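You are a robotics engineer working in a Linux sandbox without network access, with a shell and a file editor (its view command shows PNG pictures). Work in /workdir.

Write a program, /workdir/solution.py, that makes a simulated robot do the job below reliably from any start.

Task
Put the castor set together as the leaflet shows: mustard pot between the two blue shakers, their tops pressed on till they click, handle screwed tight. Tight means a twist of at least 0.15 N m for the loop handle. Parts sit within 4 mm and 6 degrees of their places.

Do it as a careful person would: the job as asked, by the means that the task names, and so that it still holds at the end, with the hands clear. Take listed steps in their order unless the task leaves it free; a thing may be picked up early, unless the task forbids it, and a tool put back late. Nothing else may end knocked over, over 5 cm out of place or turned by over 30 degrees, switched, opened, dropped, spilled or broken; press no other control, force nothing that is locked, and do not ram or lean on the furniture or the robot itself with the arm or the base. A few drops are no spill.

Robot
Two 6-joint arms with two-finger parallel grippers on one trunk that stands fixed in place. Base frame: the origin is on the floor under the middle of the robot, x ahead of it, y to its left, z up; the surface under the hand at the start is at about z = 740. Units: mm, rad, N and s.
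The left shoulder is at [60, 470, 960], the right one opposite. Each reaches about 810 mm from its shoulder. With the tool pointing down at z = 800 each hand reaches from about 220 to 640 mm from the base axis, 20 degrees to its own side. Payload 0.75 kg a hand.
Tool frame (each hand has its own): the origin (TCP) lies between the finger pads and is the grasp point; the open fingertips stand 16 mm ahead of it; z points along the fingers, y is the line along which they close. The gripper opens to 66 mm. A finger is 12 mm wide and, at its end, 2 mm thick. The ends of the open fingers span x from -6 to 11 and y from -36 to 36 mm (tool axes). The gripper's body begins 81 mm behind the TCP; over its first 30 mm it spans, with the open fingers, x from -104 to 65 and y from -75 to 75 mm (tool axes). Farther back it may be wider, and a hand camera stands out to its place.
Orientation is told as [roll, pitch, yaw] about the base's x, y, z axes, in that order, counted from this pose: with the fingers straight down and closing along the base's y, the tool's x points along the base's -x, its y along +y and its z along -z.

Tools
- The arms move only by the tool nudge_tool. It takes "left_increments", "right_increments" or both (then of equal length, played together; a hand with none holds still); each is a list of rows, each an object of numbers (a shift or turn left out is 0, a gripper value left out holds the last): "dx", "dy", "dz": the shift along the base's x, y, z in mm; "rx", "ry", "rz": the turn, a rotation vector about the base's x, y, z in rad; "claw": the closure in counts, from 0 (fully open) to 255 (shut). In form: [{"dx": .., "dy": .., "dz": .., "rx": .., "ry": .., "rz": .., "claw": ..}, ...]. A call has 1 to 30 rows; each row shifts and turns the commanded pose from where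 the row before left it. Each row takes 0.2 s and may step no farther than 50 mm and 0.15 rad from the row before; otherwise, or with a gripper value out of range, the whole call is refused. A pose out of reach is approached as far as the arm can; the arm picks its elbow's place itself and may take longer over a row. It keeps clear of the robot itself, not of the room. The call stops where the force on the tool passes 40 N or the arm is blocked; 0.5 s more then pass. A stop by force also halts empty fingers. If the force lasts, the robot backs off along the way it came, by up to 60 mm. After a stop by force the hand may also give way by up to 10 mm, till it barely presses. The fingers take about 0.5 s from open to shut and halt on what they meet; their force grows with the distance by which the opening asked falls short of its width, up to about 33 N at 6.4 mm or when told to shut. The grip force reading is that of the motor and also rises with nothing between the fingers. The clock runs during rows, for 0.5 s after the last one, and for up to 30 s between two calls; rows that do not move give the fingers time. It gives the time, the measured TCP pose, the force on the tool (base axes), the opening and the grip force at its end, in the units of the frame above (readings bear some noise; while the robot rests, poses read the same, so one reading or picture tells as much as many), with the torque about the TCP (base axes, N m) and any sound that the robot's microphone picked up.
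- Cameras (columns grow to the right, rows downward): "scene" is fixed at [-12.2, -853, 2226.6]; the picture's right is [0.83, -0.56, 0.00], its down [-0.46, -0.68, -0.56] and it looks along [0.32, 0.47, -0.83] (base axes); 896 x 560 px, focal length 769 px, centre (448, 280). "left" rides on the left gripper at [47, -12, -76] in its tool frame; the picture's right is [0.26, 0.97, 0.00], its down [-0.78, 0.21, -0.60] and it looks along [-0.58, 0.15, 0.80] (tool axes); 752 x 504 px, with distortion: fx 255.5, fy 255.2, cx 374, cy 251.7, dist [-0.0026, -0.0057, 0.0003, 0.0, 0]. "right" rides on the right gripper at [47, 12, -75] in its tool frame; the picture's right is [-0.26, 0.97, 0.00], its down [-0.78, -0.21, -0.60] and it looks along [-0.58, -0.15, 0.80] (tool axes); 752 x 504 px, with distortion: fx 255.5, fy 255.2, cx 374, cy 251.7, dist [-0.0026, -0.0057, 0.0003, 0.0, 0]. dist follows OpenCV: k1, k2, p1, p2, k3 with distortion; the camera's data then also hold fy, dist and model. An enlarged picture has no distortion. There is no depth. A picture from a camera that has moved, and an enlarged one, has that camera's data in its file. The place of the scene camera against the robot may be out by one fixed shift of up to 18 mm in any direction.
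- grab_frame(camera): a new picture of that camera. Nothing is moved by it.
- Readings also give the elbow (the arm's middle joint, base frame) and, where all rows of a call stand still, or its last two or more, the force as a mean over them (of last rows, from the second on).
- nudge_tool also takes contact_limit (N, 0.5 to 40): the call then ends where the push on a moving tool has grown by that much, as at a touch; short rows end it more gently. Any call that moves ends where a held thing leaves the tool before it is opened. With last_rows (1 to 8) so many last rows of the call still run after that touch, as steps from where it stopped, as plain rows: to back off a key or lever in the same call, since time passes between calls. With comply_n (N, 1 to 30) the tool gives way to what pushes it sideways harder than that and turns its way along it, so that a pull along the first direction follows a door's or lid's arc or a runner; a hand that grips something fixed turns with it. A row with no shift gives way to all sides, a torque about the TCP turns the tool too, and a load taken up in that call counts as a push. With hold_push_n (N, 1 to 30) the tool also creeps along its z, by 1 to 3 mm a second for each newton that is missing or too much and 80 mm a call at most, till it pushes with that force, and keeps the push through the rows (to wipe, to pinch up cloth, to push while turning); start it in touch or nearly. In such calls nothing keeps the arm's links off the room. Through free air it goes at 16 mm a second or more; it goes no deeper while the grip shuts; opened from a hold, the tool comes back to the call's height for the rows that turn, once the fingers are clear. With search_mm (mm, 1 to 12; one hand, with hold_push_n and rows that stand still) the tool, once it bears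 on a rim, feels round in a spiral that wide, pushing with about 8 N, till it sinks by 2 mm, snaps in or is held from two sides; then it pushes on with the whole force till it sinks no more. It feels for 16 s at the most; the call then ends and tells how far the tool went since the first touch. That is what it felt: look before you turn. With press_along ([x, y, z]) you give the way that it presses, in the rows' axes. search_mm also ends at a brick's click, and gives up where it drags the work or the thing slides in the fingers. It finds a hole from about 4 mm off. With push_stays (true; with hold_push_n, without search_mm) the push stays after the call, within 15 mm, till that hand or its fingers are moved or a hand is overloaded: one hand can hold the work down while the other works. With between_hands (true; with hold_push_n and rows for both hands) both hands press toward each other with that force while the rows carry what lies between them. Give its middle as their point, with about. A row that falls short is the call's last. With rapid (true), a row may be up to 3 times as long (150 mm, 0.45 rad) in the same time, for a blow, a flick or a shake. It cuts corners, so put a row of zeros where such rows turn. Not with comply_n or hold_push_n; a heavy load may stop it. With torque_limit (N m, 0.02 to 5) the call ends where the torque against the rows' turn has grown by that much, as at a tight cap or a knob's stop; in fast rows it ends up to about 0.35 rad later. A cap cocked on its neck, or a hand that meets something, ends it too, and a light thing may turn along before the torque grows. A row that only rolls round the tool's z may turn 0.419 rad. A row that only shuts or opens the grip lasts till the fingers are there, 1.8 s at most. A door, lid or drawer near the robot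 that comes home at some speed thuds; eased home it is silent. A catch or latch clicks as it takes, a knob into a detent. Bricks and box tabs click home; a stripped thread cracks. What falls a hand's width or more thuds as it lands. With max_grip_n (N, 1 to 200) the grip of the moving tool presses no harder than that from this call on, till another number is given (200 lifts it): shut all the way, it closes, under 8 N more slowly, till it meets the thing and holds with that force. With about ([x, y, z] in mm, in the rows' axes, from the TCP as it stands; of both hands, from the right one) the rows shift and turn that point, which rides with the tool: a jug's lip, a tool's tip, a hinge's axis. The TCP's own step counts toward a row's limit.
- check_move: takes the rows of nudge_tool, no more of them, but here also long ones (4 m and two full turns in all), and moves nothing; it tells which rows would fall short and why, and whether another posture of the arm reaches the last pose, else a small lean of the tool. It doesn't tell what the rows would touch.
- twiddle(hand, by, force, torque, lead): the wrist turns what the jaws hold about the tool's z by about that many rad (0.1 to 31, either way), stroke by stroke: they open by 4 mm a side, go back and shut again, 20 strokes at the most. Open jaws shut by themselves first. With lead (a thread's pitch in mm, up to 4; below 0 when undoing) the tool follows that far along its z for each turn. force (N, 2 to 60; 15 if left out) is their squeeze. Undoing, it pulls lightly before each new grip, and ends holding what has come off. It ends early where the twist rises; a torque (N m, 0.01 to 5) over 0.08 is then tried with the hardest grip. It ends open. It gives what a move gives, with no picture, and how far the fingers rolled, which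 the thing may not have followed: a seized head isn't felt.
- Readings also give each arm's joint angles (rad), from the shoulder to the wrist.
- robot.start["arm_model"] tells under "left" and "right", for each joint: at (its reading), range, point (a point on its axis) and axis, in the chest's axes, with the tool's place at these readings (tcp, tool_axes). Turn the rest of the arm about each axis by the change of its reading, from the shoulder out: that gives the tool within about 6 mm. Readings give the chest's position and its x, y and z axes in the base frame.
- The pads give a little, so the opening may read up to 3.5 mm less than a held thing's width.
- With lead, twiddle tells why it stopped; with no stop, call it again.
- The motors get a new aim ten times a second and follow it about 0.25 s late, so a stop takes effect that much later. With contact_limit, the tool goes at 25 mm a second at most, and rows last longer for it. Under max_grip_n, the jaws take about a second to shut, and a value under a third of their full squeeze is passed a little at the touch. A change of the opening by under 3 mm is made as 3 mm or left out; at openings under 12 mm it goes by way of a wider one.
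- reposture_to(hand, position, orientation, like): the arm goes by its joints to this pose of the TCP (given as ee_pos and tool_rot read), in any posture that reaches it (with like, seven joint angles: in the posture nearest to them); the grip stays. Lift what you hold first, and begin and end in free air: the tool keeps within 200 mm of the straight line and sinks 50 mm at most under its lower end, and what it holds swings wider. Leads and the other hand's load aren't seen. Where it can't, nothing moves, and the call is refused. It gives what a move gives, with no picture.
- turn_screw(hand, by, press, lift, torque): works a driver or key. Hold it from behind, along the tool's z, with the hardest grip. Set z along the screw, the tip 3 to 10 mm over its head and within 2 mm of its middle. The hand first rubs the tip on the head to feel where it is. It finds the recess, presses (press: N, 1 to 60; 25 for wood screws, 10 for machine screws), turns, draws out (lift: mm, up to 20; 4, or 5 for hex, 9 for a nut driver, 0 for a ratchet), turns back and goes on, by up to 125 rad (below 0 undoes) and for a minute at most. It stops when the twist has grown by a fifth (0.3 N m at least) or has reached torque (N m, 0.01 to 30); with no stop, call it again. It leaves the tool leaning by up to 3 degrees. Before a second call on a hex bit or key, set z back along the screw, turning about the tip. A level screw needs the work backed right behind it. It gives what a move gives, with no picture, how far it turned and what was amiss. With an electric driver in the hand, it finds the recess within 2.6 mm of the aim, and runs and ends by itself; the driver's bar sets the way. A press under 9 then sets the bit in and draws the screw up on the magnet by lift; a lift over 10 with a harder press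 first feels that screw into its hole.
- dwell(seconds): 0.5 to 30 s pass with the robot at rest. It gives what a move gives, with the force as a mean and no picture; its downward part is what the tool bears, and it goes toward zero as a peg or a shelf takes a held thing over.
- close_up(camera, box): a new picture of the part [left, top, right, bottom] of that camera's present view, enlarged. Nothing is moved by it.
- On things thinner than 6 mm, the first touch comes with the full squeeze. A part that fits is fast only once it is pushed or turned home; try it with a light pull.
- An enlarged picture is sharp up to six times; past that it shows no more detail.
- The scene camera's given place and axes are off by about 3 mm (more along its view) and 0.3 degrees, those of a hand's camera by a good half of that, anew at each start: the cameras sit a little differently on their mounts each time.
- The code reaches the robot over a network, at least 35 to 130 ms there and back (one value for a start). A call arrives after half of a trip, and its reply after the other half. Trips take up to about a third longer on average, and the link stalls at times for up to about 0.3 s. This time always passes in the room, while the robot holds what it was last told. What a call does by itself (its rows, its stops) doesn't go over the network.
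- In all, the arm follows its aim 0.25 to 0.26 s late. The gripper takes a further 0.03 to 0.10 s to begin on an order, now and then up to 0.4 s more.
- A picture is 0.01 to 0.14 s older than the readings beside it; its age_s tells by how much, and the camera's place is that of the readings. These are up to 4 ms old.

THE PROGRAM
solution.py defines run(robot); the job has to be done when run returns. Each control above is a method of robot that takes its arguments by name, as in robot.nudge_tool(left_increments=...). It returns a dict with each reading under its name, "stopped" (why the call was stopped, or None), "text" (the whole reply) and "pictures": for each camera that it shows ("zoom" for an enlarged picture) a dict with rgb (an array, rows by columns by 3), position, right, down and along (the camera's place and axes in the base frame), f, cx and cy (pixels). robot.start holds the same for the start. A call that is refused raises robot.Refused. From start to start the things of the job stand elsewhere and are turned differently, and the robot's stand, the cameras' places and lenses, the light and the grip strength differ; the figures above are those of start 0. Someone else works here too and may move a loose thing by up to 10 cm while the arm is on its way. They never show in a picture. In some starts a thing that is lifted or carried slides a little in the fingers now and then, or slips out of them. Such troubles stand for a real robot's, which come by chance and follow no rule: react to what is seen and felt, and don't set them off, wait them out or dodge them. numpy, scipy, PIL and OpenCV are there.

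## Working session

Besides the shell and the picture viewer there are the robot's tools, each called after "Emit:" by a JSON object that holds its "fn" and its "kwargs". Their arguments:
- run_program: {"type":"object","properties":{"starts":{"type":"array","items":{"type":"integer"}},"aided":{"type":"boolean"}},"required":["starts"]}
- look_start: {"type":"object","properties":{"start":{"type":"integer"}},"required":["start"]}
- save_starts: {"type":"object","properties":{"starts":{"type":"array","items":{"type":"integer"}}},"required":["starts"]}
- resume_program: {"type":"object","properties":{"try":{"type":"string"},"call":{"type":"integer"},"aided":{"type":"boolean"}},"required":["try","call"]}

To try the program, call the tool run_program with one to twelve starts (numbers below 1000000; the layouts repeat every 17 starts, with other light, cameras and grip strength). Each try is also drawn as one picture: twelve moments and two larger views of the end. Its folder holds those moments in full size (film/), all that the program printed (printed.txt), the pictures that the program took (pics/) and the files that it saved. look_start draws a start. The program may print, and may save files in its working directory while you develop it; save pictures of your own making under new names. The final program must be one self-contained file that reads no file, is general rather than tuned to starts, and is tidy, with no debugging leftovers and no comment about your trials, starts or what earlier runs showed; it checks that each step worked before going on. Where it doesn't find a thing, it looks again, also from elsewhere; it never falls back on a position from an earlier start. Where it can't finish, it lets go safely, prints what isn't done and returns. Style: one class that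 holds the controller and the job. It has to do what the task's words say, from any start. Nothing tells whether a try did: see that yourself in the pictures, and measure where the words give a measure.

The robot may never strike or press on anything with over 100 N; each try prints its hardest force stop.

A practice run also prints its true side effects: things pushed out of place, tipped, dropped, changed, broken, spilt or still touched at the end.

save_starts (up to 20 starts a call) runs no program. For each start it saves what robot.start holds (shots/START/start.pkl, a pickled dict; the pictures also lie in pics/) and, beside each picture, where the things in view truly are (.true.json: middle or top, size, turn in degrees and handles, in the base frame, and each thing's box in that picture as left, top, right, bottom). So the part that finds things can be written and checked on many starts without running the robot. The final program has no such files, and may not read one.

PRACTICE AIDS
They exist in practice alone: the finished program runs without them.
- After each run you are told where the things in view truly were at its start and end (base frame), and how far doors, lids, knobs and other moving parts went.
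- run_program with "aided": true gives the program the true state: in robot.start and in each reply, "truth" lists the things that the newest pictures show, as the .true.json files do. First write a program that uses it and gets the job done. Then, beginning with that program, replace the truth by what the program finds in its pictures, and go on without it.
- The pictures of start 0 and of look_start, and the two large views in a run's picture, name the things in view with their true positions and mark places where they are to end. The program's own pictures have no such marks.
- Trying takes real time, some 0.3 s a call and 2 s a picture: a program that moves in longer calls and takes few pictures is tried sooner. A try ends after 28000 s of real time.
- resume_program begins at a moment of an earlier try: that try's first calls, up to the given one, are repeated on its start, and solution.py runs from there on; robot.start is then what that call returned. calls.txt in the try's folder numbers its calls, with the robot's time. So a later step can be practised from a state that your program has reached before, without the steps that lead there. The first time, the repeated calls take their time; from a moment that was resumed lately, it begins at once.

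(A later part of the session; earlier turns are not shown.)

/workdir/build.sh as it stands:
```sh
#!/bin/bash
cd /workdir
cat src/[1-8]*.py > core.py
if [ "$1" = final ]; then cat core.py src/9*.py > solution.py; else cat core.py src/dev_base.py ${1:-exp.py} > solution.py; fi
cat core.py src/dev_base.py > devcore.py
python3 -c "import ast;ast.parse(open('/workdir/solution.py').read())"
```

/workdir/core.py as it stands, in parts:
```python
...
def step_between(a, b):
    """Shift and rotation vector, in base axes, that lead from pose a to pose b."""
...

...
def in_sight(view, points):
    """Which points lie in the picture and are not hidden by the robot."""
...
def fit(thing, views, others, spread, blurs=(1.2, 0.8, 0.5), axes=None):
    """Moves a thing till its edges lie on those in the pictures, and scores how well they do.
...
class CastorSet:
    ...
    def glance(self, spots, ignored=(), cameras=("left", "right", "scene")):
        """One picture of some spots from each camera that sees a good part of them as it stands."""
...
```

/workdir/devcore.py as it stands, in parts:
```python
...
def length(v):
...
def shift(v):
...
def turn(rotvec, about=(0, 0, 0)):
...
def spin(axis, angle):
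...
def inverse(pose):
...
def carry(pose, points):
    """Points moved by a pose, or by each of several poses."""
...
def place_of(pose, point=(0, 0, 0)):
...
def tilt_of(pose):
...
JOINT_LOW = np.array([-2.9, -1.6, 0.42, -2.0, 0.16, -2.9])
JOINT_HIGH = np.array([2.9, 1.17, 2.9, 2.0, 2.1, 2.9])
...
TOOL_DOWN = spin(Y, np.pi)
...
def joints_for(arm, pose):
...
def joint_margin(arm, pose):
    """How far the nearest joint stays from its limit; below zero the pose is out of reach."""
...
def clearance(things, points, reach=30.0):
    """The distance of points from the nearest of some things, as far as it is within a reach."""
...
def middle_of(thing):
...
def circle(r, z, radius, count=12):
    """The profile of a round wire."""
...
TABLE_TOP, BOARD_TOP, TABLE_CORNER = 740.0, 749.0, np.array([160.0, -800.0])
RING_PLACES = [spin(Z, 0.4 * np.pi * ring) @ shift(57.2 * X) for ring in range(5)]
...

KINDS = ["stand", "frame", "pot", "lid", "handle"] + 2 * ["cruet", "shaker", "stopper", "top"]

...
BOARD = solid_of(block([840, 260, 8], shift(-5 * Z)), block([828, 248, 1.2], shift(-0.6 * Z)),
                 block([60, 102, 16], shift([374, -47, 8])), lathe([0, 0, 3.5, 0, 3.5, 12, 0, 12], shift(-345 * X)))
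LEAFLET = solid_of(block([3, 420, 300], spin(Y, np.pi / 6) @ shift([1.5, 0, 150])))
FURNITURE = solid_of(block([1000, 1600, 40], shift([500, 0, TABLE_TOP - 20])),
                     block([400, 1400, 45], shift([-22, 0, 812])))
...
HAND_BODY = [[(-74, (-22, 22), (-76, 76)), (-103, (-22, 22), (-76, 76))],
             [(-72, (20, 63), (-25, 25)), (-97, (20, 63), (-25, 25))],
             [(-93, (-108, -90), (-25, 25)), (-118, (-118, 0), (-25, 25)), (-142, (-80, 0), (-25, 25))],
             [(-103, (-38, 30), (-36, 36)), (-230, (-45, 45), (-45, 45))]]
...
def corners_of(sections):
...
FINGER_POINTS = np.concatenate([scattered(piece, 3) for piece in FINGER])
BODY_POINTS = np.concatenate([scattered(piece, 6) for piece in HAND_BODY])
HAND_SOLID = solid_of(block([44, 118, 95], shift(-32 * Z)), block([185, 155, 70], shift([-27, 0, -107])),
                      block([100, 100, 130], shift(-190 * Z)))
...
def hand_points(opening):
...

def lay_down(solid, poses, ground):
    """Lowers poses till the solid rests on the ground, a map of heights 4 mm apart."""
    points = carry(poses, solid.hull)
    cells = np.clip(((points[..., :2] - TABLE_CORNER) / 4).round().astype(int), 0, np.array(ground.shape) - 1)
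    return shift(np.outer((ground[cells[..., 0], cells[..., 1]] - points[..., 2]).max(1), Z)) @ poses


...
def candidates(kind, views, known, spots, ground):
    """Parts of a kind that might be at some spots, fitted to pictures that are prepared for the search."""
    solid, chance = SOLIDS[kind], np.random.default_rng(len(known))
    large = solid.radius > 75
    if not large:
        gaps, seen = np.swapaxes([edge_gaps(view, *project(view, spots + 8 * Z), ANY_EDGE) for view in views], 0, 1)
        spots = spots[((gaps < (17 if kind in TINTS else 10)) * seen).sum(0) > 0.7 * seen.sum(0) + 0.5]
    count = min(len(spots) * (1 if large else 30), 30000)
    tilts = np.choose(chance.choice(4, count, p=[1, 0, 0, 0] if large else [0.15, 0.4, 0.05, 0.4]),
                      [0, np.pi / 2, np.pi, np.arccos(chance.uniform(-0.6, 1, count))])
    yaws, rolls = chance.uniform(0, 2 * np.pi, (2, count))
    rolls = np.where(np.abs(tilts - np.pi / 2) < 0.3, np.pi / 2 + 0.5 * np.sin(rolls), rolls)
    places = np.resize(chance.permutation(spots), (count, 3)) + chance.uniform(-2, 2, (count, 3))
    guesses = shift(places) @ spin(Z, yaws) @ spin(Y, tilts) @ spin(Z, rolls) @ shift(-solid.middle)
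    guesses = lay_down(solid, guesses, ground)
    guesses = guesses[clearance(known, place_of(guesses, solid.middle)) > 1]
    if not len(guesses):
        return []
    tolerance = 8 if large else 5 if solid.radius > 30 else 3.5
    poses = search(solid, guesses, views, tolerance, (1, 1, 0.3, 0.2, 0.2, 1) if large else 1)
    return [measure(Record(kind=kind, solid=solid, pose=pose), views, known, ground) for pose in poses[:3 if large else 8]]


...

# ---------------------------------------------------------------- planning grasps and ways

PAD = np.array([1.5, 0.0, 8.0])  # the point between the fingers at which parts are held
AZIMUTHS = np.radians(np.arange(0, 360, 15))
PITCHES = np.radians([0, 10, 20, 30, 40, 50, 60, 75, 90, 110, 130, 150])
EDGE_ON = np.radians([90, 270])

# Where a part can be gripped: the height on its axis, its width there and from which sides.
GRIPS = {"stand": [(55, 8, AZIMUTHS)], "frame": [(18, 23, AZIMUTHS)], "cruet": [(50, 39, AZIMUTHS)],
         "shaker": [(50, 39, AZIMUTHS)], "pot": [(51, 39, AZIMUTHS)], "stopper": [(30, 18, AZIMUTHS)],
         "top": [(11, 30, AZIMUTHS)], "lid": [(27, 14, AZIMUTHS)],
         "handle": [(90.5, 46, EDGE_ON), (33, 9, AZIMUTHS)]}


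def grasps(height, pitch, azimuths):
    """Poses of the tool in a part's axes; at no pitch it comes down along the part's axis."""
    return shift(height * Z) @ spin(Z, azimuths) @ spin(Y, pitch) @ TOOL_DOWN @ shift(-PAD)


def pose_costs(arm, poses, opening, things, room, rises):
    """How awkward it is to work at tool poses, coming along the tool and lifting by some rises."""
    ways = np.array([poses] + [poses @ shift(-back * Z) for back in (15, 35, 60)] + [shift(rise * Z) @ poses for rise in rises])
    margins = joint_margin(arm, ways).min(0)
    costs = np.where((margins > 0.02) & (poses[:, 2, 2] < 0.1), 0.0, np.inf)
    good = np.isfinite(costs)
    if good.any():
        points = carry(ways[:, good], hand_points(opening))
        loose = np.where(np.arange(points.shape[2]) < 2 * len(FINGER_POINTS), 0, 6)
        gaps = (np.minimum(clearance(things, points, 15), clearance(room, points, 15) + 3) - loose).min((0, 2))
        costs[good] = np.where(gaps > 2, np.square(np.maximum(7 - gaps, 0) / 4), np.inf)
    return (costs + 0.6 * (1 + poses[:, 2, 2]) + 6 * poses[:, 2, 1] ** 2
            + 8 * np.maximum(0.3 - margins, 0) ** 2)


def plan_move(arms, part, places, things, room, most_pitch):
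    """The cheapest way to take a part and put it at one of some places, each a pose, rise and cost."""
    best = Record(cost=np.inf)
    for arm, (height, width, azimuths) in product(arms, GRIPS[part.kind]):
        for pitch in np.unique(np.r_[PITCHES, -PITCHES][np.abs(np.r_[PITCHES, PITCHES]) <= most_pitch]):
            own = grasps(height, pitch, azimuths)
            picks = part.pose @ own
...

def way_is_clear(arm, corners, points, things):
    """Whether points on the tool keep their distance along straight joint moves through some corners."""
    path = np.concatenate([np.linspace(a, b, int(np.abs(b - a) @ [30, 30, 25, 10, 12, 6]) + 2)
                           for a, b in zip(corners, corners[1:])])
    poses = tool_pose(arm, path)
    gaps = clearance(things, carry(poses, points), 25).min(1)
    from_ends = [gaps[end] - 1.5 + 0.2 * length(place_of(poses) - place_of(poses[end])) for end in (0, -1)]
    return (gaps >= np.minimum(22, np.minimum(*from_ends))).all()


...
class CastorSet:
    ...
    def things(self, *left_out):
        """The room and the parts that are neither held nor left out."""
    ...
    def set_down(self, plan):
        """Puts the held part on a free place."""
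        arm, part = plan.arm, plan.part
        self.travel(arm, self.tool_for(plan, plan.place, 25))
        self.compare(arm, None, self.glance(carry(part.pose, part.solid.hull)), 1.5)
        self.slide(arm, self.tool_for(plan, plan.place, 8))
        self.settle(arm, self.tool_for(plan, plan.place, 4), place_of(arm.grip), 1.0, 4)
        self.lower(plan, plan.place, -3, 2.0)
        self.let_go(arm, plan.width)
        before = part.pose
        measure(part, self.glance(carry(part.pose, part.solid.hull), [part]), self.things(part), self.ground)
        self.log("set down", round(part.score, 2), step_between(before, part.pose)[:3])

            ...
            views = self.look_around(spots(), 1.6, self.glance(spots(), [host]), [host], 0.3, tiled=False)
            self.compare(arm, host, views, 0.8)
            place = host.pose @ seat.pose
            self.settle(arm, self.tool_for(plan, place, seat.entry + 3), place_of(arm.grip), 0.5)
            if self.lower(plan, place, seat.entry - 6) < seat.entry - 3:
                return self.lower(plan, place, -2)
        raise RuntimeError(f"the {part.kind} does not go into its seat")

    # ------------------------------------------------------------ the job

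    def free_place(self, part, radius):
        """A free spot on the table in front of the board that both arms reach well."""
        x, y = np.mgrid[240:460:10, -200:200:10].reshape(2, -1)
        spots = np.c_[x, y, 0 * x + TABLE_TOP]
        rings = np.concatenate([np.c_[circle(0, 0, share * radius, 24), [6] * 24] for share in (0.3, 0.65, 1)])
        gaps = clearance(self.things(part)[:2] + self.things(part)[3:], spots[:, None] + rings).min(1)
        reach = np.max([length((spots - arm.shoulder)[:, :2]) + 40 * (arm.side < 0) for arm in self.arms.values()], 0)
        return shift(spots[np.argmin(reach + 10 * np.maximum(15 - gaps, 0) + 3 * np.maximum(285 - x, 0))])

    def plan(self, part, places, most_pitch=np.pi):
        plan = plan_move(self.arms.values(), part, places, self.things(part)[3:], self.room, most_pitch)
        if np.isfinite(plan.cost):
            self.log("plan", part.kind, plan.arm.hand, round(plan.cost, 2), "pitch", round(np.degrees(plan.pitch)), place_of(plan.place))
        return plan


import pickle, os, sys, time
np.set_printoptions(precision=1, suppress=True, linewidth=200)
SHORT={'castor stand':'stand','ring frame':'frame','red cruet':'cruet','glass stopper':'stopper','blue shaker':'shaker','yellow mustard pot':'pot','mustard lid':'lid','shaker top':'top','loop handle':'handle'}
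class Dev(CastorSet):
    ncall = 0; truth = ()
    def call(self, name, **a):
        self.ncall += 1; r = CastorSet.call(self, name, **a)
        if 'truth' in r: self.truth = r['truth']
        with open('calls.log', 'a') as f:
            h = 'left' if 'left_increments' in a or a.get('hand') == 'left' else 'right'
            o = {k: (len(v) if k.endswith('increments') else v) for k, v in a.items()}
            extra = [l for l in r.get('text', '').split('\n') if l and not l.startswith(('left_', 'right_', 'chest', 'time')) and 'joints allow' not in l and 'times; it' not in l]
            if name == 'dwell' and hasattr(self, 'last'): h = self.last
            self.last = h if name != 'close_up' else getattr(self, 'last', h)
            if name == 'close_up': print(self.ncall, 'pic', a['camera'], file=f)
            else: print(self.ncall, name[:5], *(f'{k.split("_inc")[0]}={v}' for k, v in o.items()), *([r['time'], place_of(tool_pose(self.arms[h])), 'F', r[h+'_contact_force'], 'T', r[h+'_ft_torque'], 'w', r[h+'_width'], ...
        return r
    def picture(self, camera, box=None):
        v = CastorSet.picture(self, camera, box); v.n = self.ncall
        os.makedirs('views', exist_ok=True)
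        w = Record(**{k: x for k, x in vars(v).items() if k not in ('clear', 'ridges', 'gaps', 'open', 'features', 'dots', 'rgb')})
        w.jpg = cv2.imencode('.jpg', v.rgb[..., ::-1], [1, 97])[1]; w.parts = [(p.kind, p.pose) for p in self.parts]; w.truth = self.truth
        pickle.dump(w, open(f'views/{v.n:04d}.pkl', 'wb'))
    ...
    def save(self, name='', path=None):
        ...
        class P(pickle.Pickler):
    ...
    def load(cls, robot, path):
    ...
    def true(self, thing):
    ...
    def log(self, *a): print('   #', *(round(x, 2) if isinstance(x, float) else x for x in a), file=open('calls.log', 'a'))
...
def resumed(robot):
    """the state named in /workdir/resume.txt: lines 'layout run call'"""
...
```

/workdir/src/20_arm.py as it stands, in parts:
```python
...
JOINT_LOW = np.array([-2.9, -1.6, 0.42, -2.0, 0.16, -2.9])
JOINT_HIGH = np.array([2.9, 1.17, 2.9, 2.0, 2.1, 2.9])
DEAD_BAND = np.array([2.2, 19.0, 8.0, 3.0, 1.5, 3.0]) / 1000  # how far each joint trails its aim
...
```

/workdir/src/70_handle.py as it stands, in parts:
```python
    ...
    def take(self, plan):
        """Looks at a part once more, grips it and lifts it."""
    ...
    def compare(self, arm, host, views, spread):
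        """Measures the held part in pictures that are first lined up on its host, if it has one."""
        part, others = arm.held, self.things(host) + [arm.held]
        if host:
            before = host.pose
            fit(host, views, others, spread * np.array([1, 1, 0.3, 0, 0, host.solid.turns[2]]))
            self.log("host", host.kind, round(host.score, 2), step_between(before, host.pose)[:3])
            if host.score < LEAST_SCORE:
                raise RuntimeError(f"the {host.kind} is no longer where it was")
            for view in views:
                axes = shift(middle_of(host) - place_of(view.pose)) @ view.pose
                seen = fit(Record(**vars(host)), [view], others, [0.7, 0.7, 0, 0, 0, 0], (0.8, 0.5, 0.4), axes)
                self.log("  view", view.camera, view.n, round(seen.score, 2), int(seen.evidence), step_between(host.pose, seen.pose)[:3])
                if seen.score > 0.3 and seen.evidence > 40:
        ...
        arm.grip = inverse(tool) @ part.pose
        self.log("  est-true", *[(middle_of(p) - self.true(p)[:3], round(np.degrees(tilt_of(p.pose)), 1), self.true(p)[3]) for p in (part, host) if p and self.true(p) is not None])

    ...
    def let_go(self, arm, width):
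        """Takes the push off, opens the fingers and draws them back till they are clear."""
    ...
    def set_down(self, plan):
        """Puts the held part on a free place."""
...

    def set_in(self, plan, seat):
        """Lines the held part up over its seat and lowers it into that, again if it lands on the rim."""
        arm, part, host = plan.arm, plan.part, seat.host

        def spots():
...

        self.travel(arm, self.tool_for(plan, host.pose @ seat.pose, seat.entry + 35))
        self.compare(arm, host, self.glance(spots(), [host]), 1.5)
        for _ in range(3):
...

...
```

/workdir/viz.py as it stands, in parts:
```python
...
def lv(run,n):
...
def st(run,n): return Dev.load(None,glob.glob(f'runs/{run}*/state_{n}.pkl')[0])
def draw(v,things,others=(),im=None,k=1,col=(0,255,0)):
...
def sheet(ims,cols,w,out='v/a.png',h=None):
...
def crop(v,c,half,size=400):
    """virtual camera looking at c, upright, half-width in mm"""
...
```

```bash
cd /workdir
python3 - <<'E'
f='src/55_plan.py'
s=open(f).read()
b=s.index('def way_is_clear')
s='''# ---------------------------------------------------------------- planning grasps and ways

PAD = np.array([1.5, 0.0, 8.0])  # the point between the fingers at which parts are held
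AZIMUTHS = np.radians(np.arange(0, 360, 15))
PITCHES = np.radians([0, 10, 20, 30, 40, 50, 60, 70, 80, 90, 110, 130, 150])
EDGE_ON = np.radians([90, 270])
LOOP_MIDDLE = 90.5

# Where a part can be gripped: the height on its axis, its width there and from which sides.
GRIPS = {"frame": [(18, 23, AZIMUTHS)], "cruet": [(50, 39, AZIMUTHS)], "shaker": [(48, 39, AZIMUTHS)],
         "pot": [(51, 39, AZIMUTHS)], "stopper": [(30, 18, AZIMUTHS)], "top": [(11, 30, AZIMUTHS)],
         "lid": [(26, 14, AZIMUTHS)], "handle": [(LOOP_MIDDLE, 46, EDGE_ON), (33, 9, AZIMUTHS)]}


def grasps(height, pitch, azimuths):
    """Poses of the tool in a part's axes; at no pitch it comes down along the part's axis."""
    return shift(height * Z) @ spin(Z, azimuths) @ spin(Y, pitch) @ TOOL_DOWN @ shift(-PAD)


def new_place(pose, rise=25.0, cost=0.0, seat=None):
    """A pose for a part, with the height from which it comes down there."""
    return Record(pose=pose, rise=rise, cost=cost, seat=seat)


def posture_costs(arm, poses):
    """How awkward tool poses are for an arm; out of reach or in the table they cost without end."""
    q = joints_for(arm, poses)
    margins = np.minimum(q - JOINT_LOW, JOINT_HIGH - q).min(-1)
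    lowest = (poses[..., 2, :3] @ BODY_CORNERS.T).min(-1) + poses[..., 2, 3]
    costs = (0.6 * (1 + poses[..., 2, 2]) + 3 * poses[..., 2, 1] ** 2
             + 8 * np.maximum(0.3 - margins, 0) ** 2 + 2 * np.maximum(1.1 - q[..., 2], 0) ** 2)
    return np.where((margins > 0.02) & (poses[..., 2, 2] < 0.1) & (lowest > TABLE_TOP + 5), costs, np.inf)


def working_costs(arm, poses, opening, place, things, supports):
    """What it costs to work at tool poses, with the ways there and back and the room that is left."""
    ways = [poses @ shift(-back * Z) for back in (0, 15, 35, 60)]
    ways += [shift(share * place.rise * Z) @ poses for share in (0.5, 1)]
    if place.seat and place.seat.twist:
        ways += [turn(-share * place.seat.twist * Z, place_of(place.pose)) @ poses for share in (0.5, 1)]
    ways = np.array(ways)
    costs = posture_costs(arm, ways).max(0)
    good = np.isfinite(costs)
    points = carry(ways[:, good], hand_points(opening))
    loose = np.where(np.arange(points.shape[2]) < 2 * len(FINGER_POINTS), 0, 6)
    gaps = (np.minimum(clearance(things, points, 15), clearance(supports, points, 15) + 3) - loose).min((0, 2))
    costs[good] += np.where(gaps > 2, np.square(np.maximum(7 - gaps, 0) / 4), np.inf)
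    return costs


def plan_move(arms, part, goals, stages, things, supports):
    """The first move of the cheapest chain that brings a part to a goal, by way of up to two stages.

    A hold is an arm with a grip and a pitch. What a hold costs at a place is first guessed from the
    posture alone, and worked out fully only when a chain that uses it is the best so far.
    """
    places = [new_place(part.pose)] + goals + stages
    holds = [Record(arm=arm, height=height, width=width, sides=sides, pitch=pitch)
             for arm in arms for height, width, sides in GRIPS[part.kind] for pitch in np.r_[PITCHES, -PITCHES[1:]]]
    poses = np.array([place.pose for place in places])[:, None]
    costs = np.column_stack([posture_costs(hold.arm, poses @ grasps(hold.height, hold.pitch, AZIMUTHS)).min(1)
                             for hold in holds])
    for number, hold in enumerate(holds):
        if hold.sides is not EDGE_ON and part.kind == "handle":
            costs[1:1 + len(goals), number] = np.inf
    extras, best_poses = np.array([np.inf] + [place.cost for place in places[1:]]), {}
    while True:
        to_go = [np.where([place.seat is not None for place in places], 0, np.inf)]
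        for _ in range(2):
            onward = (costs + (extras + to_go[-1])[:, None]).min(0)
            to_go.append(np.minimum(to_go[0], (costs + onward).min(1)))
        chain, here = [], 0
        while not places[here].seat:
            totals = costs[here] + costs + (extras + to_go.pop())[:, None]
            if np.isinf(totals.min()):
                return None
            there, number = np.unravel_index(totals.argmin(), totals.shape)
            chain, here = chain + [(here, number), (there, number)], there
        unknown = [link for link in chain if link not in best_poses]
        if not unknown:
            (_, number), (there, _) = chain[:2]
            return Record(part=part, place=places[there], grasp=inverse(part.pose) @ best_poses[chain[0]],
                          put=best_poses[chain[1]], cost=sum(costs[link] + extras[link[0]] / 2 * (link[0] > 0) for link in chain),
                          moves=len(chain) // 2, **vars(holds[number]))
        here, number = unknown[0]
        hold, place = holds[number], places[here]
        tools = place.pose @ grasps(hold.height, hold.pitch, AZIMUTHS if here else hold.sides)
        options = working_costs(hold.arm, tools, hold.width + (8 if here else 12), place, things, supports)
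        if not here:
            for opening, least in ((hold.width + 10, 1), (hold.width, -1.5)):
                options[clearance([part], carry(tools, hand_points(opening)), 5).min(1) < least] = np.inf
        costs[here, number], best_poses[here, number] = options.min(), tools[options.argmin()]


'''+s[b:]
open(f,'w').write(s)
def sub(f,a,b,n=1):
    s=open(f).read(); assert s.count(a)>=1,(f,a); open(f,'w').write(s.replace(a,b) if n==0 else s.replace(a,b,n))
sub('src/40_parts.py','HAND_SOLID =','BODY_CORNERS = np.concatenate([corners_of(piece) for piece in HAND_BODY])\nHAND_SOLID =')
f='src/70_handle.py'
s=open(f).read()
s=s[:s.index('    # ------------------------------------------------------------ the job')]
s=s.replace('plan.place, ','plan.place.pose, ')
open(f,'w').write(s)
open('src/80_job.py','w').write('''    # ------------------------------------------------------------ the job

    def seats_for(self, kind):
        """The free seats for a kind of part, as the leaflet has them."""
        host_kind, height, entry, rim = SEATS[kind]
        hosts = [part for part in self.parts if part.kind == host_kind and (part.seat or host_kind == "stand")]
        taken = [part.seat for part in self.parts if part.seat]
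        rings = [None]
        if host_kind == "frame":
            filled = {part.seat.ring: part.kind for part in self.parts if part.seat and part.seat.ring is not None}
            rings = {ring for first in range(5) for ring in range(5)
                     if RING_ORDER[(ring - first) % 5] == kind and ring not in filled
                     and all(RING_ORDER[(other - first) % 5] == filled[other] for other in filled)}
        return [Record(host=host, ring=ring, entry=entry, rim=rim, twist=FIRST_TWIST * (kind == "handle"),
                       pose=shift(height * Z) if ring is None else RING_PLACES[ring] @ shift(height * Z))
                for host in hosts for ring in rings
                if host_kind in ("stand", "frame") or not any(seat.host is host for seat in taken)]

    def stages_for(self, part):
        """Free and level places on the table and the board where a part can wait for another grip."""
        x, y = np.mgrid[250:560:15, -520:521:15].reshape(2, -1)
        spots, stages = np.c_[x, y, 0.0 * x], []
        disc = np.concatenate([np.c_[circle(0, 0, radius, 16), [0] * 16] for radius in (10, 25, 40, 55)])
        disc = disc * max(1, part.solid.radius / 50)
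        heights = ground_height(self.ground, spots[:, None] + disc[:32])
        spots[:, 2] = heights.max(1)
        gaps = clearance(self.loose_things(part), spots[:, None] + disc + 12 * Z).min(1)
        spots = spots[(np.ptp(heights, axis=1) < 1) & (gaps > 12)]
        spots = spots[np.argsort(np.abs(spots[:, 1]) + 1.5 * np.abs(spots[:, 0] - 300))]
        while len(spots):
            stages.append(new_place(shift(spots[0]), cost=2.5))
            if part.kind in RESTING_TILTS:
                lying = shift(spots[0]) @ spin(Z, AZIMUTHS[::4]) @ spin(Y, RESTING_TILTS[part.kind]) @ shift(-part.solid.middle)
                stages += [new_place(pose, cost=4.0) for pose in lay_down(part.solid, lying, self.ground)]
            spots = spots[length(spots - spots[0]) > 100]
        return stages

    def loose_things(self, *left_out):
        return [thing for thing in self.things(*left_out) if thing.solid not in (BOARD, FURNITURE)]

    def plan(self, kind):
        """The next move for the handiest part of a kind that is not seated yet."""
        goals = [new_place(seat.host.pose @ seat.pose, seat.entry + 25, seat=seat) for seat in self.seats_for(kind)]
        supports, plans = [thing for thing in self.room if thing.solid is not LEAFLET], []
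        for staged in (False, True):
            for part in self.parts:
                if part.kind == kind and not part.seat and not any(plan.cost < 2.5 for plan in plans):
                    stages = self.stages_for(part) if staged else []
                    plans += filter(None, [plan_move(self.arms.values(), part, goals, stages, self.loose_things(part), supports)])
        if not plans:
            raise RuntimeError(f"no hand can bring the {kind} to its seat")
        plan = min(plans, key=lambda plan: plan.cost)
        self.log("plan", kind, plan.arm.hand, plan.moves, plan.cost, "pitch", round(np.degrees(plan.pitch)), plan.height, place_of(plan.place.pose), round(np.degrees(tilt_of(plan.place.pose))))
        return plan

''')
sub('src/40_parts.py','KINDS = [','''# For each kind of part: its host, its height on that, how far over its seat it enters, and the rim's radius.
SEATS = {"frame": ("stand", 42.2, 35, 9), "cruet": ("frame", -28.2, 37, 23), "shaker": ("frame", -28.2, 37, 23),
         "pot": ("frame", -28.2, 37, 23), "stopper": ("cruet", 80.3, 13, 12), "top": ("shaker", 64, 10, 15),
         "lid": ("pot", 52, 6, 20), "handle": ("stand", 66, 11, 9)}
RING_ORDER = ["cruet", "cruet", "shaker", "pot", "shaker"]
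RESTING_TILTS = {"cruet": np.pi / 2, "shaker": np.pi / 2, "pot": np.pi / 2, "stopper": np.pi / 2}
FIRST_TWIST = 1.2
KINDS = [''')
f='src/50_search.py'
sub(f,'''def lay_down(solid, poses, ground):
    """Lowers poses till the solid rests on the ground, a map of heights 4 mm apart."""
    points = carry(poses, solid.hull)
    cells = np.clip(((points[..., :2] - TABLE_CORNER) / 4).round().astype(int), 0, np.array(ground.shape) - 1)
    return shift(np.outer((ground[cells[..., 0], cells[..., 1]] - points[..., 2]).max(1), Z)) @ poses
''','''def ground_height(ground, points):
    """The height under points of the ground, a map of heights 4 mm apart."""
    cells = np.clip(((points[..., :2] - TABLE_CORNER) / 4).round().astype(int), 0, np.array(ground.shape) - 1)
    return ground[cells[..., 0], cells[..., 1]]


def lay_down(solid, poses, ground):
    """Lowers poses till the solid rests on the ground."""
    points = carry(poses, solid.hull)
    return shift(np.outer((ground_height(ground, points) - points[..., 2]).max(1), Z)) @ poses
''')
sub(f,'Record(kind=kind, solid=solid, pose=pose)','Record(kind=kind, solid=solid, pose=pose, seat=None)')
E
sed -i 's/if thing.solid not in (BOARD, FURNITURE)\]/if thing.solid is not BOARD and thing.solid is not FURNITURE]/' src/80_job.py
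./build.sh
cat > dry.py <<'E'
# dry run of the planner on the old detection states
from devcore import *
ORDER='frame cruet cruet shaker shaker pot stopper stopper top top lid handle'.split()
for s in map(int,sys.argv[1:] or range(17)):
    d=Dev.load(None,f'st/det{s}.pkl'); d.log=lambda *a:None; t0=time.time(); out=[]
    for p in d.parts: p.seat=None
    for kind in ORDER:
        for k in range(4):
            try: plan=d.plan(kind)
            except RuntimeError: out.append(kind[:3].upper()+'-FAIL'); break
            plan.part.pose=plan.put@inverse(plan.grasp); plan.part.seat=plan.place.seat
            if k==0: out.append(kind[:3]+(':%.1f'%plan.cost if plan.cost>1.5 else ''))
            out[-1]+=' %s%d'%(plan.arm.hand[0].upper(),round(np.degrees(plan.pitch)))+('' if plan.part.seat else '>'+('l' if tilt_of(plan.part.pose)>1 else ''))
            if plan.part.seat: break
    print(s,'%ds'%(time.time()-t0),'|'.join(out),flush=True)
E
export OMP_NUM_THREADS=1 OPENBLAS_NUM_THREADS=1; (python3 dry.py 0 1 2 3 4 5 6 7 > o1.txt 2>&1 &  python3 dry.py 8 9 10 11 12 13 14 15 16 > o2.txt 2>&1; wait); cat o1.txt o2.txt
```

```text
/workdir/devcore.py:969: RuntimeWarning: invalid value encountered in scalar multiply
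  put=best_poses[chain[1]], cost=sum(costs[link] + extras[link[0]] / 2 * (link[0] > 0) for link in chain),
0 8s fra L-20|cru R-10|cru R-130>l R-70|sha R-20|sha R30|pot R-40|sto R-10|sto R-30|top R-20|top R30|lid R-60> L-30|han L40> L-30
1 13s fra L-20|cru L-40|cru R-40|sha R-20|sha R-60|pot R-30|sto R-40|sto R90>l L80|top R-20|top R-50|lid R-30|han L-70> L-30
2 7s fra L-30|cru R-20|cru R0|sha R-10|sha R-20|pot R-30|sto R-30|sto R40|top R-10|top R-20|lid R-30|han L-30
3 7s fra L-30|cru R-30|cru R50|sha R-10|sha R-20|pot R-20|sto R-20|sto R-90|top R0|top R-20|lid R40|han L-40
4 7s fra L-30|cru R-60|CRU-FAIL|sha R10|sha R-30|pot R30|sto R-20|STO-FAIL|top R10|top R-30|lid R-30|han L-70> L-40
5 9s fra L30|cru R-20|cru R-110>l L-70|sha R-20|sha R0> L-70|pot R-40|sto R-20|sto R-40|top R-20|top R0> L-20|lid R-40|han L-70> L-30
6 6s fra L-10|cru R50|CRU-FAIL|sha R-70|sha L-30|pot R-10> L0|sto R-90|STO-FAIL|top R-50|top L-40|lid R0> L0|han L40
7 7s fra L-10|cru R-30|cru R50|sha R-60|sha R10> L0|pot R-10> L-10|sto R-30|sto R-40|top R40|top L-40|lid L30|han L-60> L-10
/workdir/devcore.py:969: RuntimeWarning: invalid value encountered in scalar multiply
  put=best_poses[chain[1]], cost=sum(costs[link] + extras[link[0]] / 2 * (link[0] > 0) for link in chain),
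8 8s fra L-20|cru L40|CRU-FAIL|sha R0|sha R-20|pot R-10|sto R10|STO-FAIL|top R0|top R-20|lid R30|han L-70> L-30
9 7s fra L-10|CRU-FAIL|CRU-FAIL|sha L-50|sha R-60|pot R-30> L-20|STO-FAIL|STO-FAIL|top L30|top L-40|lid L30|han L-20
10 7s fra L-20|cru R-20|CRU-FAIL|sha R-30|sha R10> L-70|pot R-40|sto R-30|STO-FAIL|top R-30|top R0> L-30|lid R-40|han L40> L-30
11 8s fra L10|cru L50|cru L-110>l L-70|sha R-20|sha R40|pot R-20|sto R-30|sto R-40|top R-10|top R-50|lid R70|han L-70> L-10
12 5s fra L-30|cru L-70|CRU-FAIL|sha R-60|sha R20> L-40|pot R50|sto R-40|STO-FAIL|top R-30|top R-50|lid R-40|han L50> L-40
13 8s fra L-30|cru R-30|cru L110>l L-70|sha R-10|sha R40|pot R-30|sto R-20|sto R-40|top R-10|top R-40|lid R-30|han L-60> R-30
14 9s fra L-20|cru R40|cru R-40|sha R-20> L0|sha R-10> L40|pot R-10> L-30|sto R-40|sto R40|top L-50|top R-60|lid R-10> L-30|han L50> L-30
15 8s fra R40|cru R0|cru R-40|sha R0|sha R-10|pot R-20|sto R-20|sto R-90|top R0|top R-10|lid R-20|HAN-FAIL
16 7s fra L-50|cru R-10|cru R-20|sha R-20|sha R30|pot R-40|sto R-20|sto R-30|top R-20|top R30|lid R40|han L60
```

```bash
cd /workdir; python3 - <<'E'
def sub(f,a,b,n=1):
    s=open(f).read(); assert s.count(a)>=1,(f,a); open(f,'w').write(s.replace(a,b) if n==0 else s.replace(a,b,n))
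f='src/55_plan.py'
sub(f,'''cost=sum(costs[link] + extras[link[0]] / 2 * (link[0] > 0) for link in chain),''','''cost=sum(costs[link] + places[link[0]].cost / 2 for link in chain),''')
sub(f,'"cruet": [(50, 39, AZIMUTHS)]','"cruet": [(50, 39, AZIMUTHS), (82, 19, AZIMUTHS), (22, 39, AZIMUTHS)]')
E
./build.sh; cat > why.py <<'E'
from devcore import *
for s in map(int,sys.argv[2:]):
    d=Dev.load(None,f'st/det{s}.pkl')
    for p in d.parts: p.seat=None
    sup=[t for t in d.room if t.solid is not LEAFLET]
    for p in d.parts:
        if p.kind!=sys.argv[1]: continue
        print(s,middle_of(p),'axis',p.pose[:3,2],'dist',[round(length((middle_of(p)-a.shoulder)[:2])) for a in d.arms.values()],'leaflet gap',clearance([d.room[1]],carry(p.pose,p.solid.hull),99).min().round())
        for name,th in (('all',d.loose_things(p)),('leaflet only',[d.room[1]]),('none',[])):
          out=[]
          for a in d.arms.values():
            for h,w,sides in GRIPS[p.kind]:
                for pitch in np.r_[PITCHES,-PITCHES[1:]]:
                    T=p.pose@grasps(h,pitch,sides); c=working_costs(a,T,w+12,new_place(p.pose),th,sup)
                    for o,l in ((w+10,1),(w,-1.5)): c[clearance([p],carry(T,hand_points(o)),5).min(1)<l]=np.inf
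                    if np.isfinite(c.min()): out.append('%s%d/%d:%.1f'%(a.hand[0],h,round(np.degrees(pitch)),c.min()))
          print('   ',name,len(out),*out[:14])
          if out: break
E
export OMP_NUM_THREADS=1 OPENBLAS_NUM_THREADS=1; (python3 dry.py 4 6 8 > o1.txt 2>&1 &  python3 dry.py 9 10 12  > o2.txt 2>&1; wait); cat o1.txt o2.txt; python3 why.py cruet 4 6 8 9 10 12
```

```text
4 2s fra L-30|cru R-50|CRU-FAIL|sha R10|sha:1.7 R-30|pot R-20|sto R-20|STO-FAIL|top R0|top R-30|lid R-30|han:4.5 L-70> L-40
6 2s fra L-10|cru R-40|CRU-FAIL|sha:1.7 R-70|sha:3.2 L-30|pot:2.5 R-10> L0|sto:2.1 R-90|STO-FAIL|top R-50|top L-40|lid:2.5 R0> L0|han L40
8 1s fra L-20|cru R-60|cru L-40|sha R0|sha R-10|pot R-20|sto R0|sto R10|top R0|top R-10|lid R-30|han:3.9 L-70> L-30
9 3s fra L-10|cru R50|cru L-60|sha:3.3 R-20> L0|sha:4.5 R-40> L-20|pot:2.9 R-30> L-10|sto R50|sto R-50|top L30|top L-40|lid L30|han L-20
10 3s fra L-20|cru R-20|CRU-FAIL|sha:1.7 R-30|sha:4.0 R10> L-70|pot R-40|sto R-30|STO-FAIL|top R-30|top:3.5 R0> L-30|lid R-40|han:4.3 L40> L-30
12 3s fra L-30|cru L60|CRU-FAIL|sha:1.6 R-60|sha:5.0 R20> L30|pot R50|sto R-60|STO-FAIL|top R-30|top:2.1 R-50|lid R-40|han:3.9 L50> L-40
4 [686.2 -90.  796.1] axis [0. 0. 1.] dist [840, 732] leaflet gap 66.0
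    all 6 r50/-60:1.6 r82/50:1.1 r82/60:1.3 r82/-50:0.7 r82/-60:0.8 r82/-70:0.9
4 [ 785.3 -303.5  760.4] axis [1.  0.2 0. ] dist [1060, 744] leaflet gap 99.0
    all 0
    leaflet only 0
    none 0
6 [597.  -42.1 796. ] axis [0. 0. 1.] dist [742, 687] leaflet gap 73.0
    all 19 l82/50:1.1 l82/60:0.7 l82/-50:0.9 l82/-60:0.7 r50/30:0.9 r50/40:0.3 r50/50:0.3 r50/-30:0.7 r50/-40:0.8 r50/-50:0.5 r82/30:0.8 r82/40:0.2 r82/50:0.2 r82/60:0.3
6 [682.6  28.6 784. ] axis [0.8 0.  0.6] dist [763, 798] leaflet gap -1.0
    all 0
    leaflet only 0
    none 0
8 [648.7  -2.1 795.5] axis [ 0. -0.  1.] dist [755, 752] leaflet gap 60.0
    all 4 l82/60:1.0 l82/-60:1.1 r82/60:0.9 r82/-60:0.9
8 [653.6 165.3 795.5] axis [0. 0. 1.] dist [667, 870] leaflet gap 49.0
    all 26 l50/30:0.3 l50/40:0.2 l50/50:0.3 l50/60:1.7 l50/-30:0.3 l50/-40:0.2 l50/-50:0.3 l50/-60:0.3 l50/-70:0.6 l82/30:0.3 l82/40:0.1 l82/50:0.2 l82/60:0.3 l82/70:0.5
9 [647.6 -23.4 795.7] axis [ 0. -0.  1.] dist [767, 738] leaflet gap 51.0
    all 3 r82/50:0.7 r82/-50:0.8 r82/-60:1.0
9 [667.5  79.5 795.7] axis [-0.  0.  1.] dist [722, 819] leaflet gap 31.0
    all 10 l50/50:0.9 l50/-50:0.7 l50/-60:0.6 l82/40:1.2 l82/50:0.5 l82/60:0.5 l82/-40:1.0 l82/-50:0.5 l82/-60:0.5 l82/-70:0.9
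10 [ 627.7 -347.9  795.5] axis [ 0. -0.  1.] dist [996, 581] leaflet gap 99.0
    all 42 r50/0:0.6 r50/10:0.0 r50/20:0.0 r50/30:0.1 r50/40:0.1 r50/50:0.2 r50/60:0.3 r50/-10:0.0 r50/-20:0.0 r50/-30:0.1 r50/-40:0.1 r50/-50:0.2 r50/-60:0.3 r50/-70:0.5
10 [ 708.  -139.6  776.9] axis [ 0.9 -0.   0.4] dist [890, 727] leaflet gap -0.0
    all 0
    leaflet only 1 r22/-110:0.8
12 [355.4  81.5 759.8] axis [-1.   0.1  0. ] dist [488, 626] leaflet gap 99.0
    all 57 l50/40:0.9 l50/50:0.1 l50/60:0.1 l50/70:0.0 l50/80:0.0 l50/90:0.0 l50/110:0.1 l50/-70:0.0 l50/-80:0.0 l50/-90:0.0 l50/-110:0.1 l82/50:1.8 l82/60:0.1 l82/70:0.0
12 [ 715.1 -123.5  781.4] axis [ 0.8 -0.   0.6] dist [884, 741] leaflet gap -1.0
    all 0
    leaflet only 0
    none 0
```

```bash
cd /workdir; cat > t.py <<'E'
from devcore import *
d=Dev.load(None,'st/det4.pkl'); p=max([p for p in d.parts if p.kind=='cruet'],key=lambda p:p.pose[0,3]); a=d.arms['right']
sup=[t for t in d.room if t.solid is not LEAFLET]
print(p.pose.round(2), a.base[:3,3], np.degrees(a.offsets))
for pitch in np.radians([130,140,150,-130,-140,-150]):
    T=p.pose@grasps(22,pitch,AZIMUTHS); c=posture_costs(a,T); i=np.argmax(joint_margin(a,T))
    print(np.degrees(pitch),c.min(),joints_for(a,T[i]).round(2),T[i][:3,2],working_costs(a,T,51,new_place(p.pose),[],sup).min(),[clearance([p],carry(T[i],hand_points(o)),5).min() for o in (49,39)],clearance(sup,carry(T[i],hand_points(51))).min())
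E
python3 t.py
```

```text
[[  -0.1    0.1    1.   739.2]
 [   0.9   -0.5    0.1 -310.6]
 [   0.5    0.9    0.   760.3]
 [   0.     0.     0.     1. ]] [  54.5 -468.2  958.4] [ 0.9  0.1 -0.5 -2.3 -0.9 -1.7]
130.0 inf [ 0.2  1.2  0.6 -0.1  0.6 -2.9] [ 0.6  0.1 -0.8] inf [np.float32(5.0), np.float32(0.07720947)] 10.438171
140.0 inf [0.2 1.1 0.9 0.6 0.2 2.8] [ 0.7  0.3 -0.6] inf [np.float32(5.0), np.float32(-0.1997757)] -4.2385864
150.0 inf [ 0.3  1.1  1.  -1.8  0.3 -1.5] [ 0.9 -0.  -0.5] inf [np.float32(5.0), np.float32(-0.23276138)] -18.649902
-130.0 inf [ 0.2  1.2  0.6  0.3  0.6 -0. ] [ 0.6  0.3 -0.7] inf [np.float32(5.0), np.float32(0.07722473)] 5.3966064
-140.0 0.9068894700304813 [ 0.2  1.1  0.9  0.6  0.2 -0.3] [ 0.7  0.3 -0.6] inf [np.float32(5.0), np.float32(-0.1997757)] 5.701538
-150.0 inf [ 0.3  1.1  1.  -1.7  0.3  1.6] [ 0.9 -0.  -0.5] inf [np.float32(5.0), np.float32(-0.23276138)] -0.045959473
```

```bash
cd /workdir; python3 -c "
import pickle; s=pickle.load(open('shots/0/start.pkl','rb')); print(s['arm_model']['right']['range'])"; python3 - <<'E'
def sub(f,a,b,n=1):
    s=open(f).read(); assert s.count(a)>=1,(f,a); open(f,'w').write(s.replace(a,b) if n==0 else s.replace(a,b,n))
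sub('/workdir/src/55_plan.py','[0, 10, 20, 30, 40, 50, 60, 70, 80, 90, 110, 130, 150]','np.arange(0, 151, 10)')
sub('/workdir/src/20_arm.py','[2.9, 1.17,','[2.9, 1.24,')
E
./build.sh;export OMP_NUM_THREADS=1 OPENBLAS_NUM_THREADS=1; (python3 dry.py 4 6 > o1.txt 2>&1 &  python3 dry.py 10 12  > o2.txt 2>&1; wait); cat o1.txt o2.txt; python3 why.py cruet 4 6 10 12 | grep -A3 -E "axis \[ ?(0.[89]|1.)"
```

```text
[[-3.05433, 3.05433], [-1.81514, 1.22173], [0.0, 0.0], [0.03491, 3.10669], [-3.05433, 3.05433], [-1.8326, 2.19911], [-3.05433, 3.05433]]
4 2s fra L-30|cru R-50|CRU-FAIL|sha R10|sha:1.7 R-30|pot R-20|sto R-20|STO-FAIL|top R0|top R-30|lid R-30|han:4.4 L-70> L-40
6 3s fra L-10|cru R-40|CRU-FAIL|sha R-70|sha:3.0 L-30|pot:2.5 R-10> L0|sto:1.9 R-90|STO-FAIL|top R-50|top L30|lid:2.5 R0> L0|han L40
10 3s fra L-20|cru R-20|cru:5.3 R-100>l L40|sha:2.2 R30|sha:3.6 R10> L-10|pot:2.9 R-10> L-30|sto R-30|sto R-30|top R-50|top:1.6 L-50|lid R-50|han:4.1 L40> L-30
12 3s fra L-30|cru L60|CRU-FAIL|sha:1.7 R-30|sha:4.0 R20> L-70|pot R-40|sto R-40|STO-FAIL|top R-30|top:3.6 R0> L-30|lid R-40|han:3.9 L50> L-40
4 [ 785.3 -303.5  760.4] axis [1.  0.2 0. ] dist [1060, 744] leaflet gap 99.0
    all 0
    leaflet only 1 r22/-140:1.4
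6 [597.  -42.1 796. ] axis [0. 0. 1.] dist [742, 687] leaflet gap 73.0
--
6 [682.6  28.6 784. ] axis [0.8 0.  0.6] dist [763, 798] leaflet gap -1.0
    all 0
    leaflet only 0
    none 0
--
10 [ 708.  -139.6  776.9] axis [ 0.9 -0.   0.4] dist [890, 727] leaflet gap -0.0
    all 3 r50/-100:1.7 r50/-110:1.1 r22/-100:0.9
12 [355.4  81.5 759.8] axis [-1.   0.1  0. ] dist [488, 626] leaflet gap 99.0
    all 73 l50/40:0.9 l50/50:0.1 l50/60:0.1 l50/70:0.0 l50/80:0.0 l50/90:0.0 l50/100:0.0 l50/110:0.1 l50/120:1.3 l50/-70:0.0 l50/-80:0.0 l50/-90:0.0 l50/-100:0.0 l50/-110:0.1
12 [ 715.1 -123.5  781.4] axis [ 0.8 -0.   0.6] dist [884, 741] leaflet gap -1.0
    all 0
    leaflet only 6 r50/100:1.2 r50/-100:1.3 r22/90:1.3 r22/-90:1.4 r22/-100:1.4 r22/-110:0.9
```

```bash
cd /workdir; sed -i 's/\[2.9, 1.24,/[2.9, 1.225,/' src/20_arm.py; ./build.sh; cat > t.py <<'E'
from devcore import *
np.set_printoptions(precision=2)
d=Dev.load(None,'st/det6.pkl'); p=max([p for p in d.parts if p.kind=='cruet'],key=lambda p:p.pose[0,3]); a=d.arms['left']
sup=[t for t in d.room if t.solid is not LEAFLET]; out=[]
for h in (10,15,22,30,40,50):
  for pitch in np.radians(np.r_[60:131:5,-130:-59:5]):
    T=p.pose@grasps(h,pitch,np.radians(np.arange(0,360,4))); m=joint_margin(a,T); T=T[m>0]; m=m[m>0]
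    if not len(T): continue
    pts=carry(T,hand_points(51)); n=2*len(FINGER_POINTS); g=clearance(sup,pts); m2=joint_margin(a,shift(25*Z)@T)
    for i in range(len(T)): out.append((min(g[i,:n].min()+1,g[i,n:].min()-5,200*(m[i]-.02),200*(m2[i]-.02)),h,np.degrees(pitch),m[i],m2[i],g[i,:n].min(),g[i,n:].min(),clearance(d.loose_things(p),pts[i]).min(),*joints_for(a,T[i])))
for o in sorted(out)[::-1][:8]: print(np.array(o))
print([(t.kind,middle_of(t).round()) for t in d.parts if length(middle_of(t)-middle_of(p))<260])
E
python3 t.py
```

```text
[ -1.59  10.   -95.     0.01   0.07   1.08   4.8   -5.28  -0.62   1.21   0.8   -0.4    0.24  -0.08]
[  -2.32   10.   -100.      0.01    0.07    3.45    2.68   -3.24   -0.68    1.21    0.8     0.64    0.24   -1.12]
[ -2.68  10.   -95.     0.01   0.06   2.12   8.    -6.02  -0.64   1.22   0.76  -0.01   0.28  -0.47]
[  -3.06   22.   -100.      0.      0.06   10.05    7.54   -0.61   -0.64    1.22    0.78    0.25    0.19   -0.73]
[  -3.26   15.   -100.      0.      0.06    6.66    5.89   -6.02   -0.67    1.22    0.77    0.57    0.25   -1.05]
[ -3.42  15.   -95.     0.     0.06   4.29   8.01  -3.53  -0.61   1.22   0.76  -0.38   0.26  -0.11]
[ -3.58  10.   -95.     0.01   0.07   0.12   1.42  -1.9   -0.6    1.22   0.81  -0.84   0.24   0.36]
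[  -3.59   15.   -100.      0.      0.03    5.55    3.04   -3.52   -0.65    1.21    0.82    0.33    0.16   -0.81]
[('stand', array([498., 105., 787.])), ('cruet', array([597., -42., 796.])), ('cruet', array([683.,  29., 784.])), ('shaker', array([ 512., -110.,  787.])), ('shaker', array([520., -33., 786.])), ('pot', array([ 575., -197.,  779.])), ('top', array([441., -41., 761.])), ('stopper', array([ 637., -147.,  770.]))]
```

```bash
cd /workdir
python3 why.py handle 15; cat > t.py <<'E'
from viz import *
d=st('015_start15',93); p=[p for p in d.parts if p.kind=='handle'][0]; print(p.pose.round(2),p.score)
ims=[]
for f in sorted(glob.glob('runs/015_start15/views/*.pkl'))[19:]:
    v=lv('015_start15',int(f[-8:-4]))
    if in_sight(v,carry(p.pose,p.solid.hull)).mean()>.8: w=crop(v,middle_of(p),75); ims.append(draw(w,[p]))
sheet(ims[:4],4,350)
E
python3 t.py
```

```text
15 [569.5 267.4 754.6] axis [ 0.8  0.6 -0.1] dist [548, 897] leaflet gap 99.0
    all 12 l33/80:1.3 l33/90:1.2 l33/100:1.3 l33/110:1.4 l33/120:1.5 l33/-80:1.3 l33/-90:1.1 l33/-100:1.3 l33/-110:1.3 l33/-120:1.5 l33/-130:1.6 l33/-140:1.6
[[ -0.6  -0.2   0.8 525.5]
 [  0.7   0.4   0.7 229.4]
 [ -0.4   0.9  -0.1 761. ]
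 [  0.    0.    0.    1. ]] 0.41151347919704134
```

View /workdir/v/a.png

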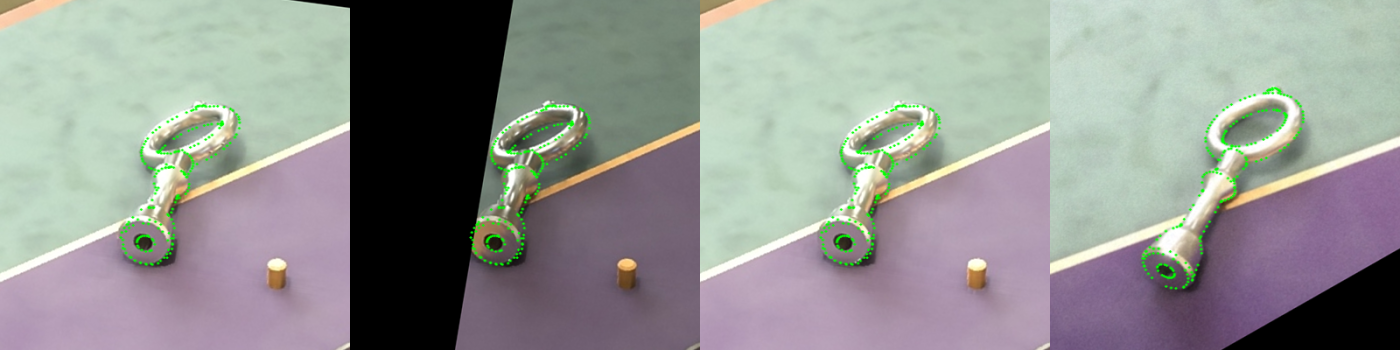

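```bash
cd /workdir; python3 - <<'E'
def sub(f,a,b,n=1):
    s=open(f).read(); assert s.count(a)>=1,(f,a); open(f,'w').write(s.replace(a,b) if n==0 else s.replace(a,b,n))
sub('src/40_parts.py','RESTING_TILTS = {"cruet": np.pi / 2, "shaker": np.pi / 2, "pot": np.pi / 2, "stopper": np.pi / 2}','RESTING_TILTS = {"cruet": 1.57, "shaker": 1.57, "pot": 1.57, "stopper": 1.57, "handle": 1.64}')
sub('src/80_job.py','''                lying = shift(spots[0]) @ spin(Z, AZIMUTHS[::4]) @ spin(Y, RESTING_TILTS[part.kind]) @ shift(-part.solid.middle)
''','''                lying = spin(Y, RESTING_TILTS[part.kind]) @ spin(Z, np.pi / 2) @ shift(-part.solid.middle)
                lying = shift(spots[0]) @ spin(Z, AZIMUTHS[::4]) @ lying
''')
f='src/70_handle.py'
sub(f,'''    def set_in(self, plan, seat):
        """Lines the held part up over its seat and lowers it into that, again if it lands on the rim."""
        arm, part, host = plan.arm, plan.part, seat.host
''','''    def set_in(self, plan):
        """Lines the held part up over its seat and lowers it into that, again if it lands on the rim."""
        arm, part, seat = plan.arm, plan.part, plan.place.seat
        host = seat.host
''')
sub(f,"seat.entry + 35))","plan.place.rise))")
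sub(f,'''self.log("  est-true", *[(middle_of(p) - self.true(p)[:3], round(np.degrees(tilt_of(p.pose)), 1), self.true(p)[3]) for p in (part, host) if p and self.true(p) is not None])''',
'''self.log("  est-true", *[np.r_[middle_of(p), np.degrees(tilt_of(p.pose))] - self.true(p) for p in (part, host) if p and self.true(p) is not None])''')
E
echo "15 016_start15 125" >> resume.txt
cat > exp.py <<'E'
def run(robot):
    d=resumed(robot); P={p.kind:p for p in d.parts}
    for p in d.parts: p.seat=None
    P['frame'].seat=d.seats_for('frame')[0]
    for kind in 'cruet cruet shaker shaker pot stopper stopper top top lid'.split():
        while True:
            plan=d.plan(kind); d.take(plan); p=plan.part; seat=plan.place.seat
            if seat: break
            d.set_down(plan)
        h=d.set_in(plan); d.let_go(plan.arm,plan.width); p.seat=seat
        b=p.pose; fit(p,d.glance(carry(p.pose,p.solid.hull),[p]),d.things(p),[1.5,1.5,2,.03,.03,0]); d.log('after',p.score,step_between(b,p.pose)[:3],step_between(seat.host.pose@seat.pose,p.pose)[:3],d.true(p))
        d.save(kind)
E
./build.sh; cat > lg <<'E'
#!/bin/bash
# lg RUN : comments of calls.log; lg RUN A B : all lines from call A to call B
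f=$(ls /workdir/runs/$1*/calls.log | head -1)
if [ -z "$2" ]; then grep -E "#|stop|lick|thud|crack" $f | grep -vE "#   view|#  *host|est-true" | cut -c4-${W:-200}
else awk -v a=$2 -v b=$3 '/^[0-9]/{n=$1} n>=a&&n<=b' $f | grep -v " pic " | cut -c1-${W:-260}; fi
E
```

```text
(no output)
```

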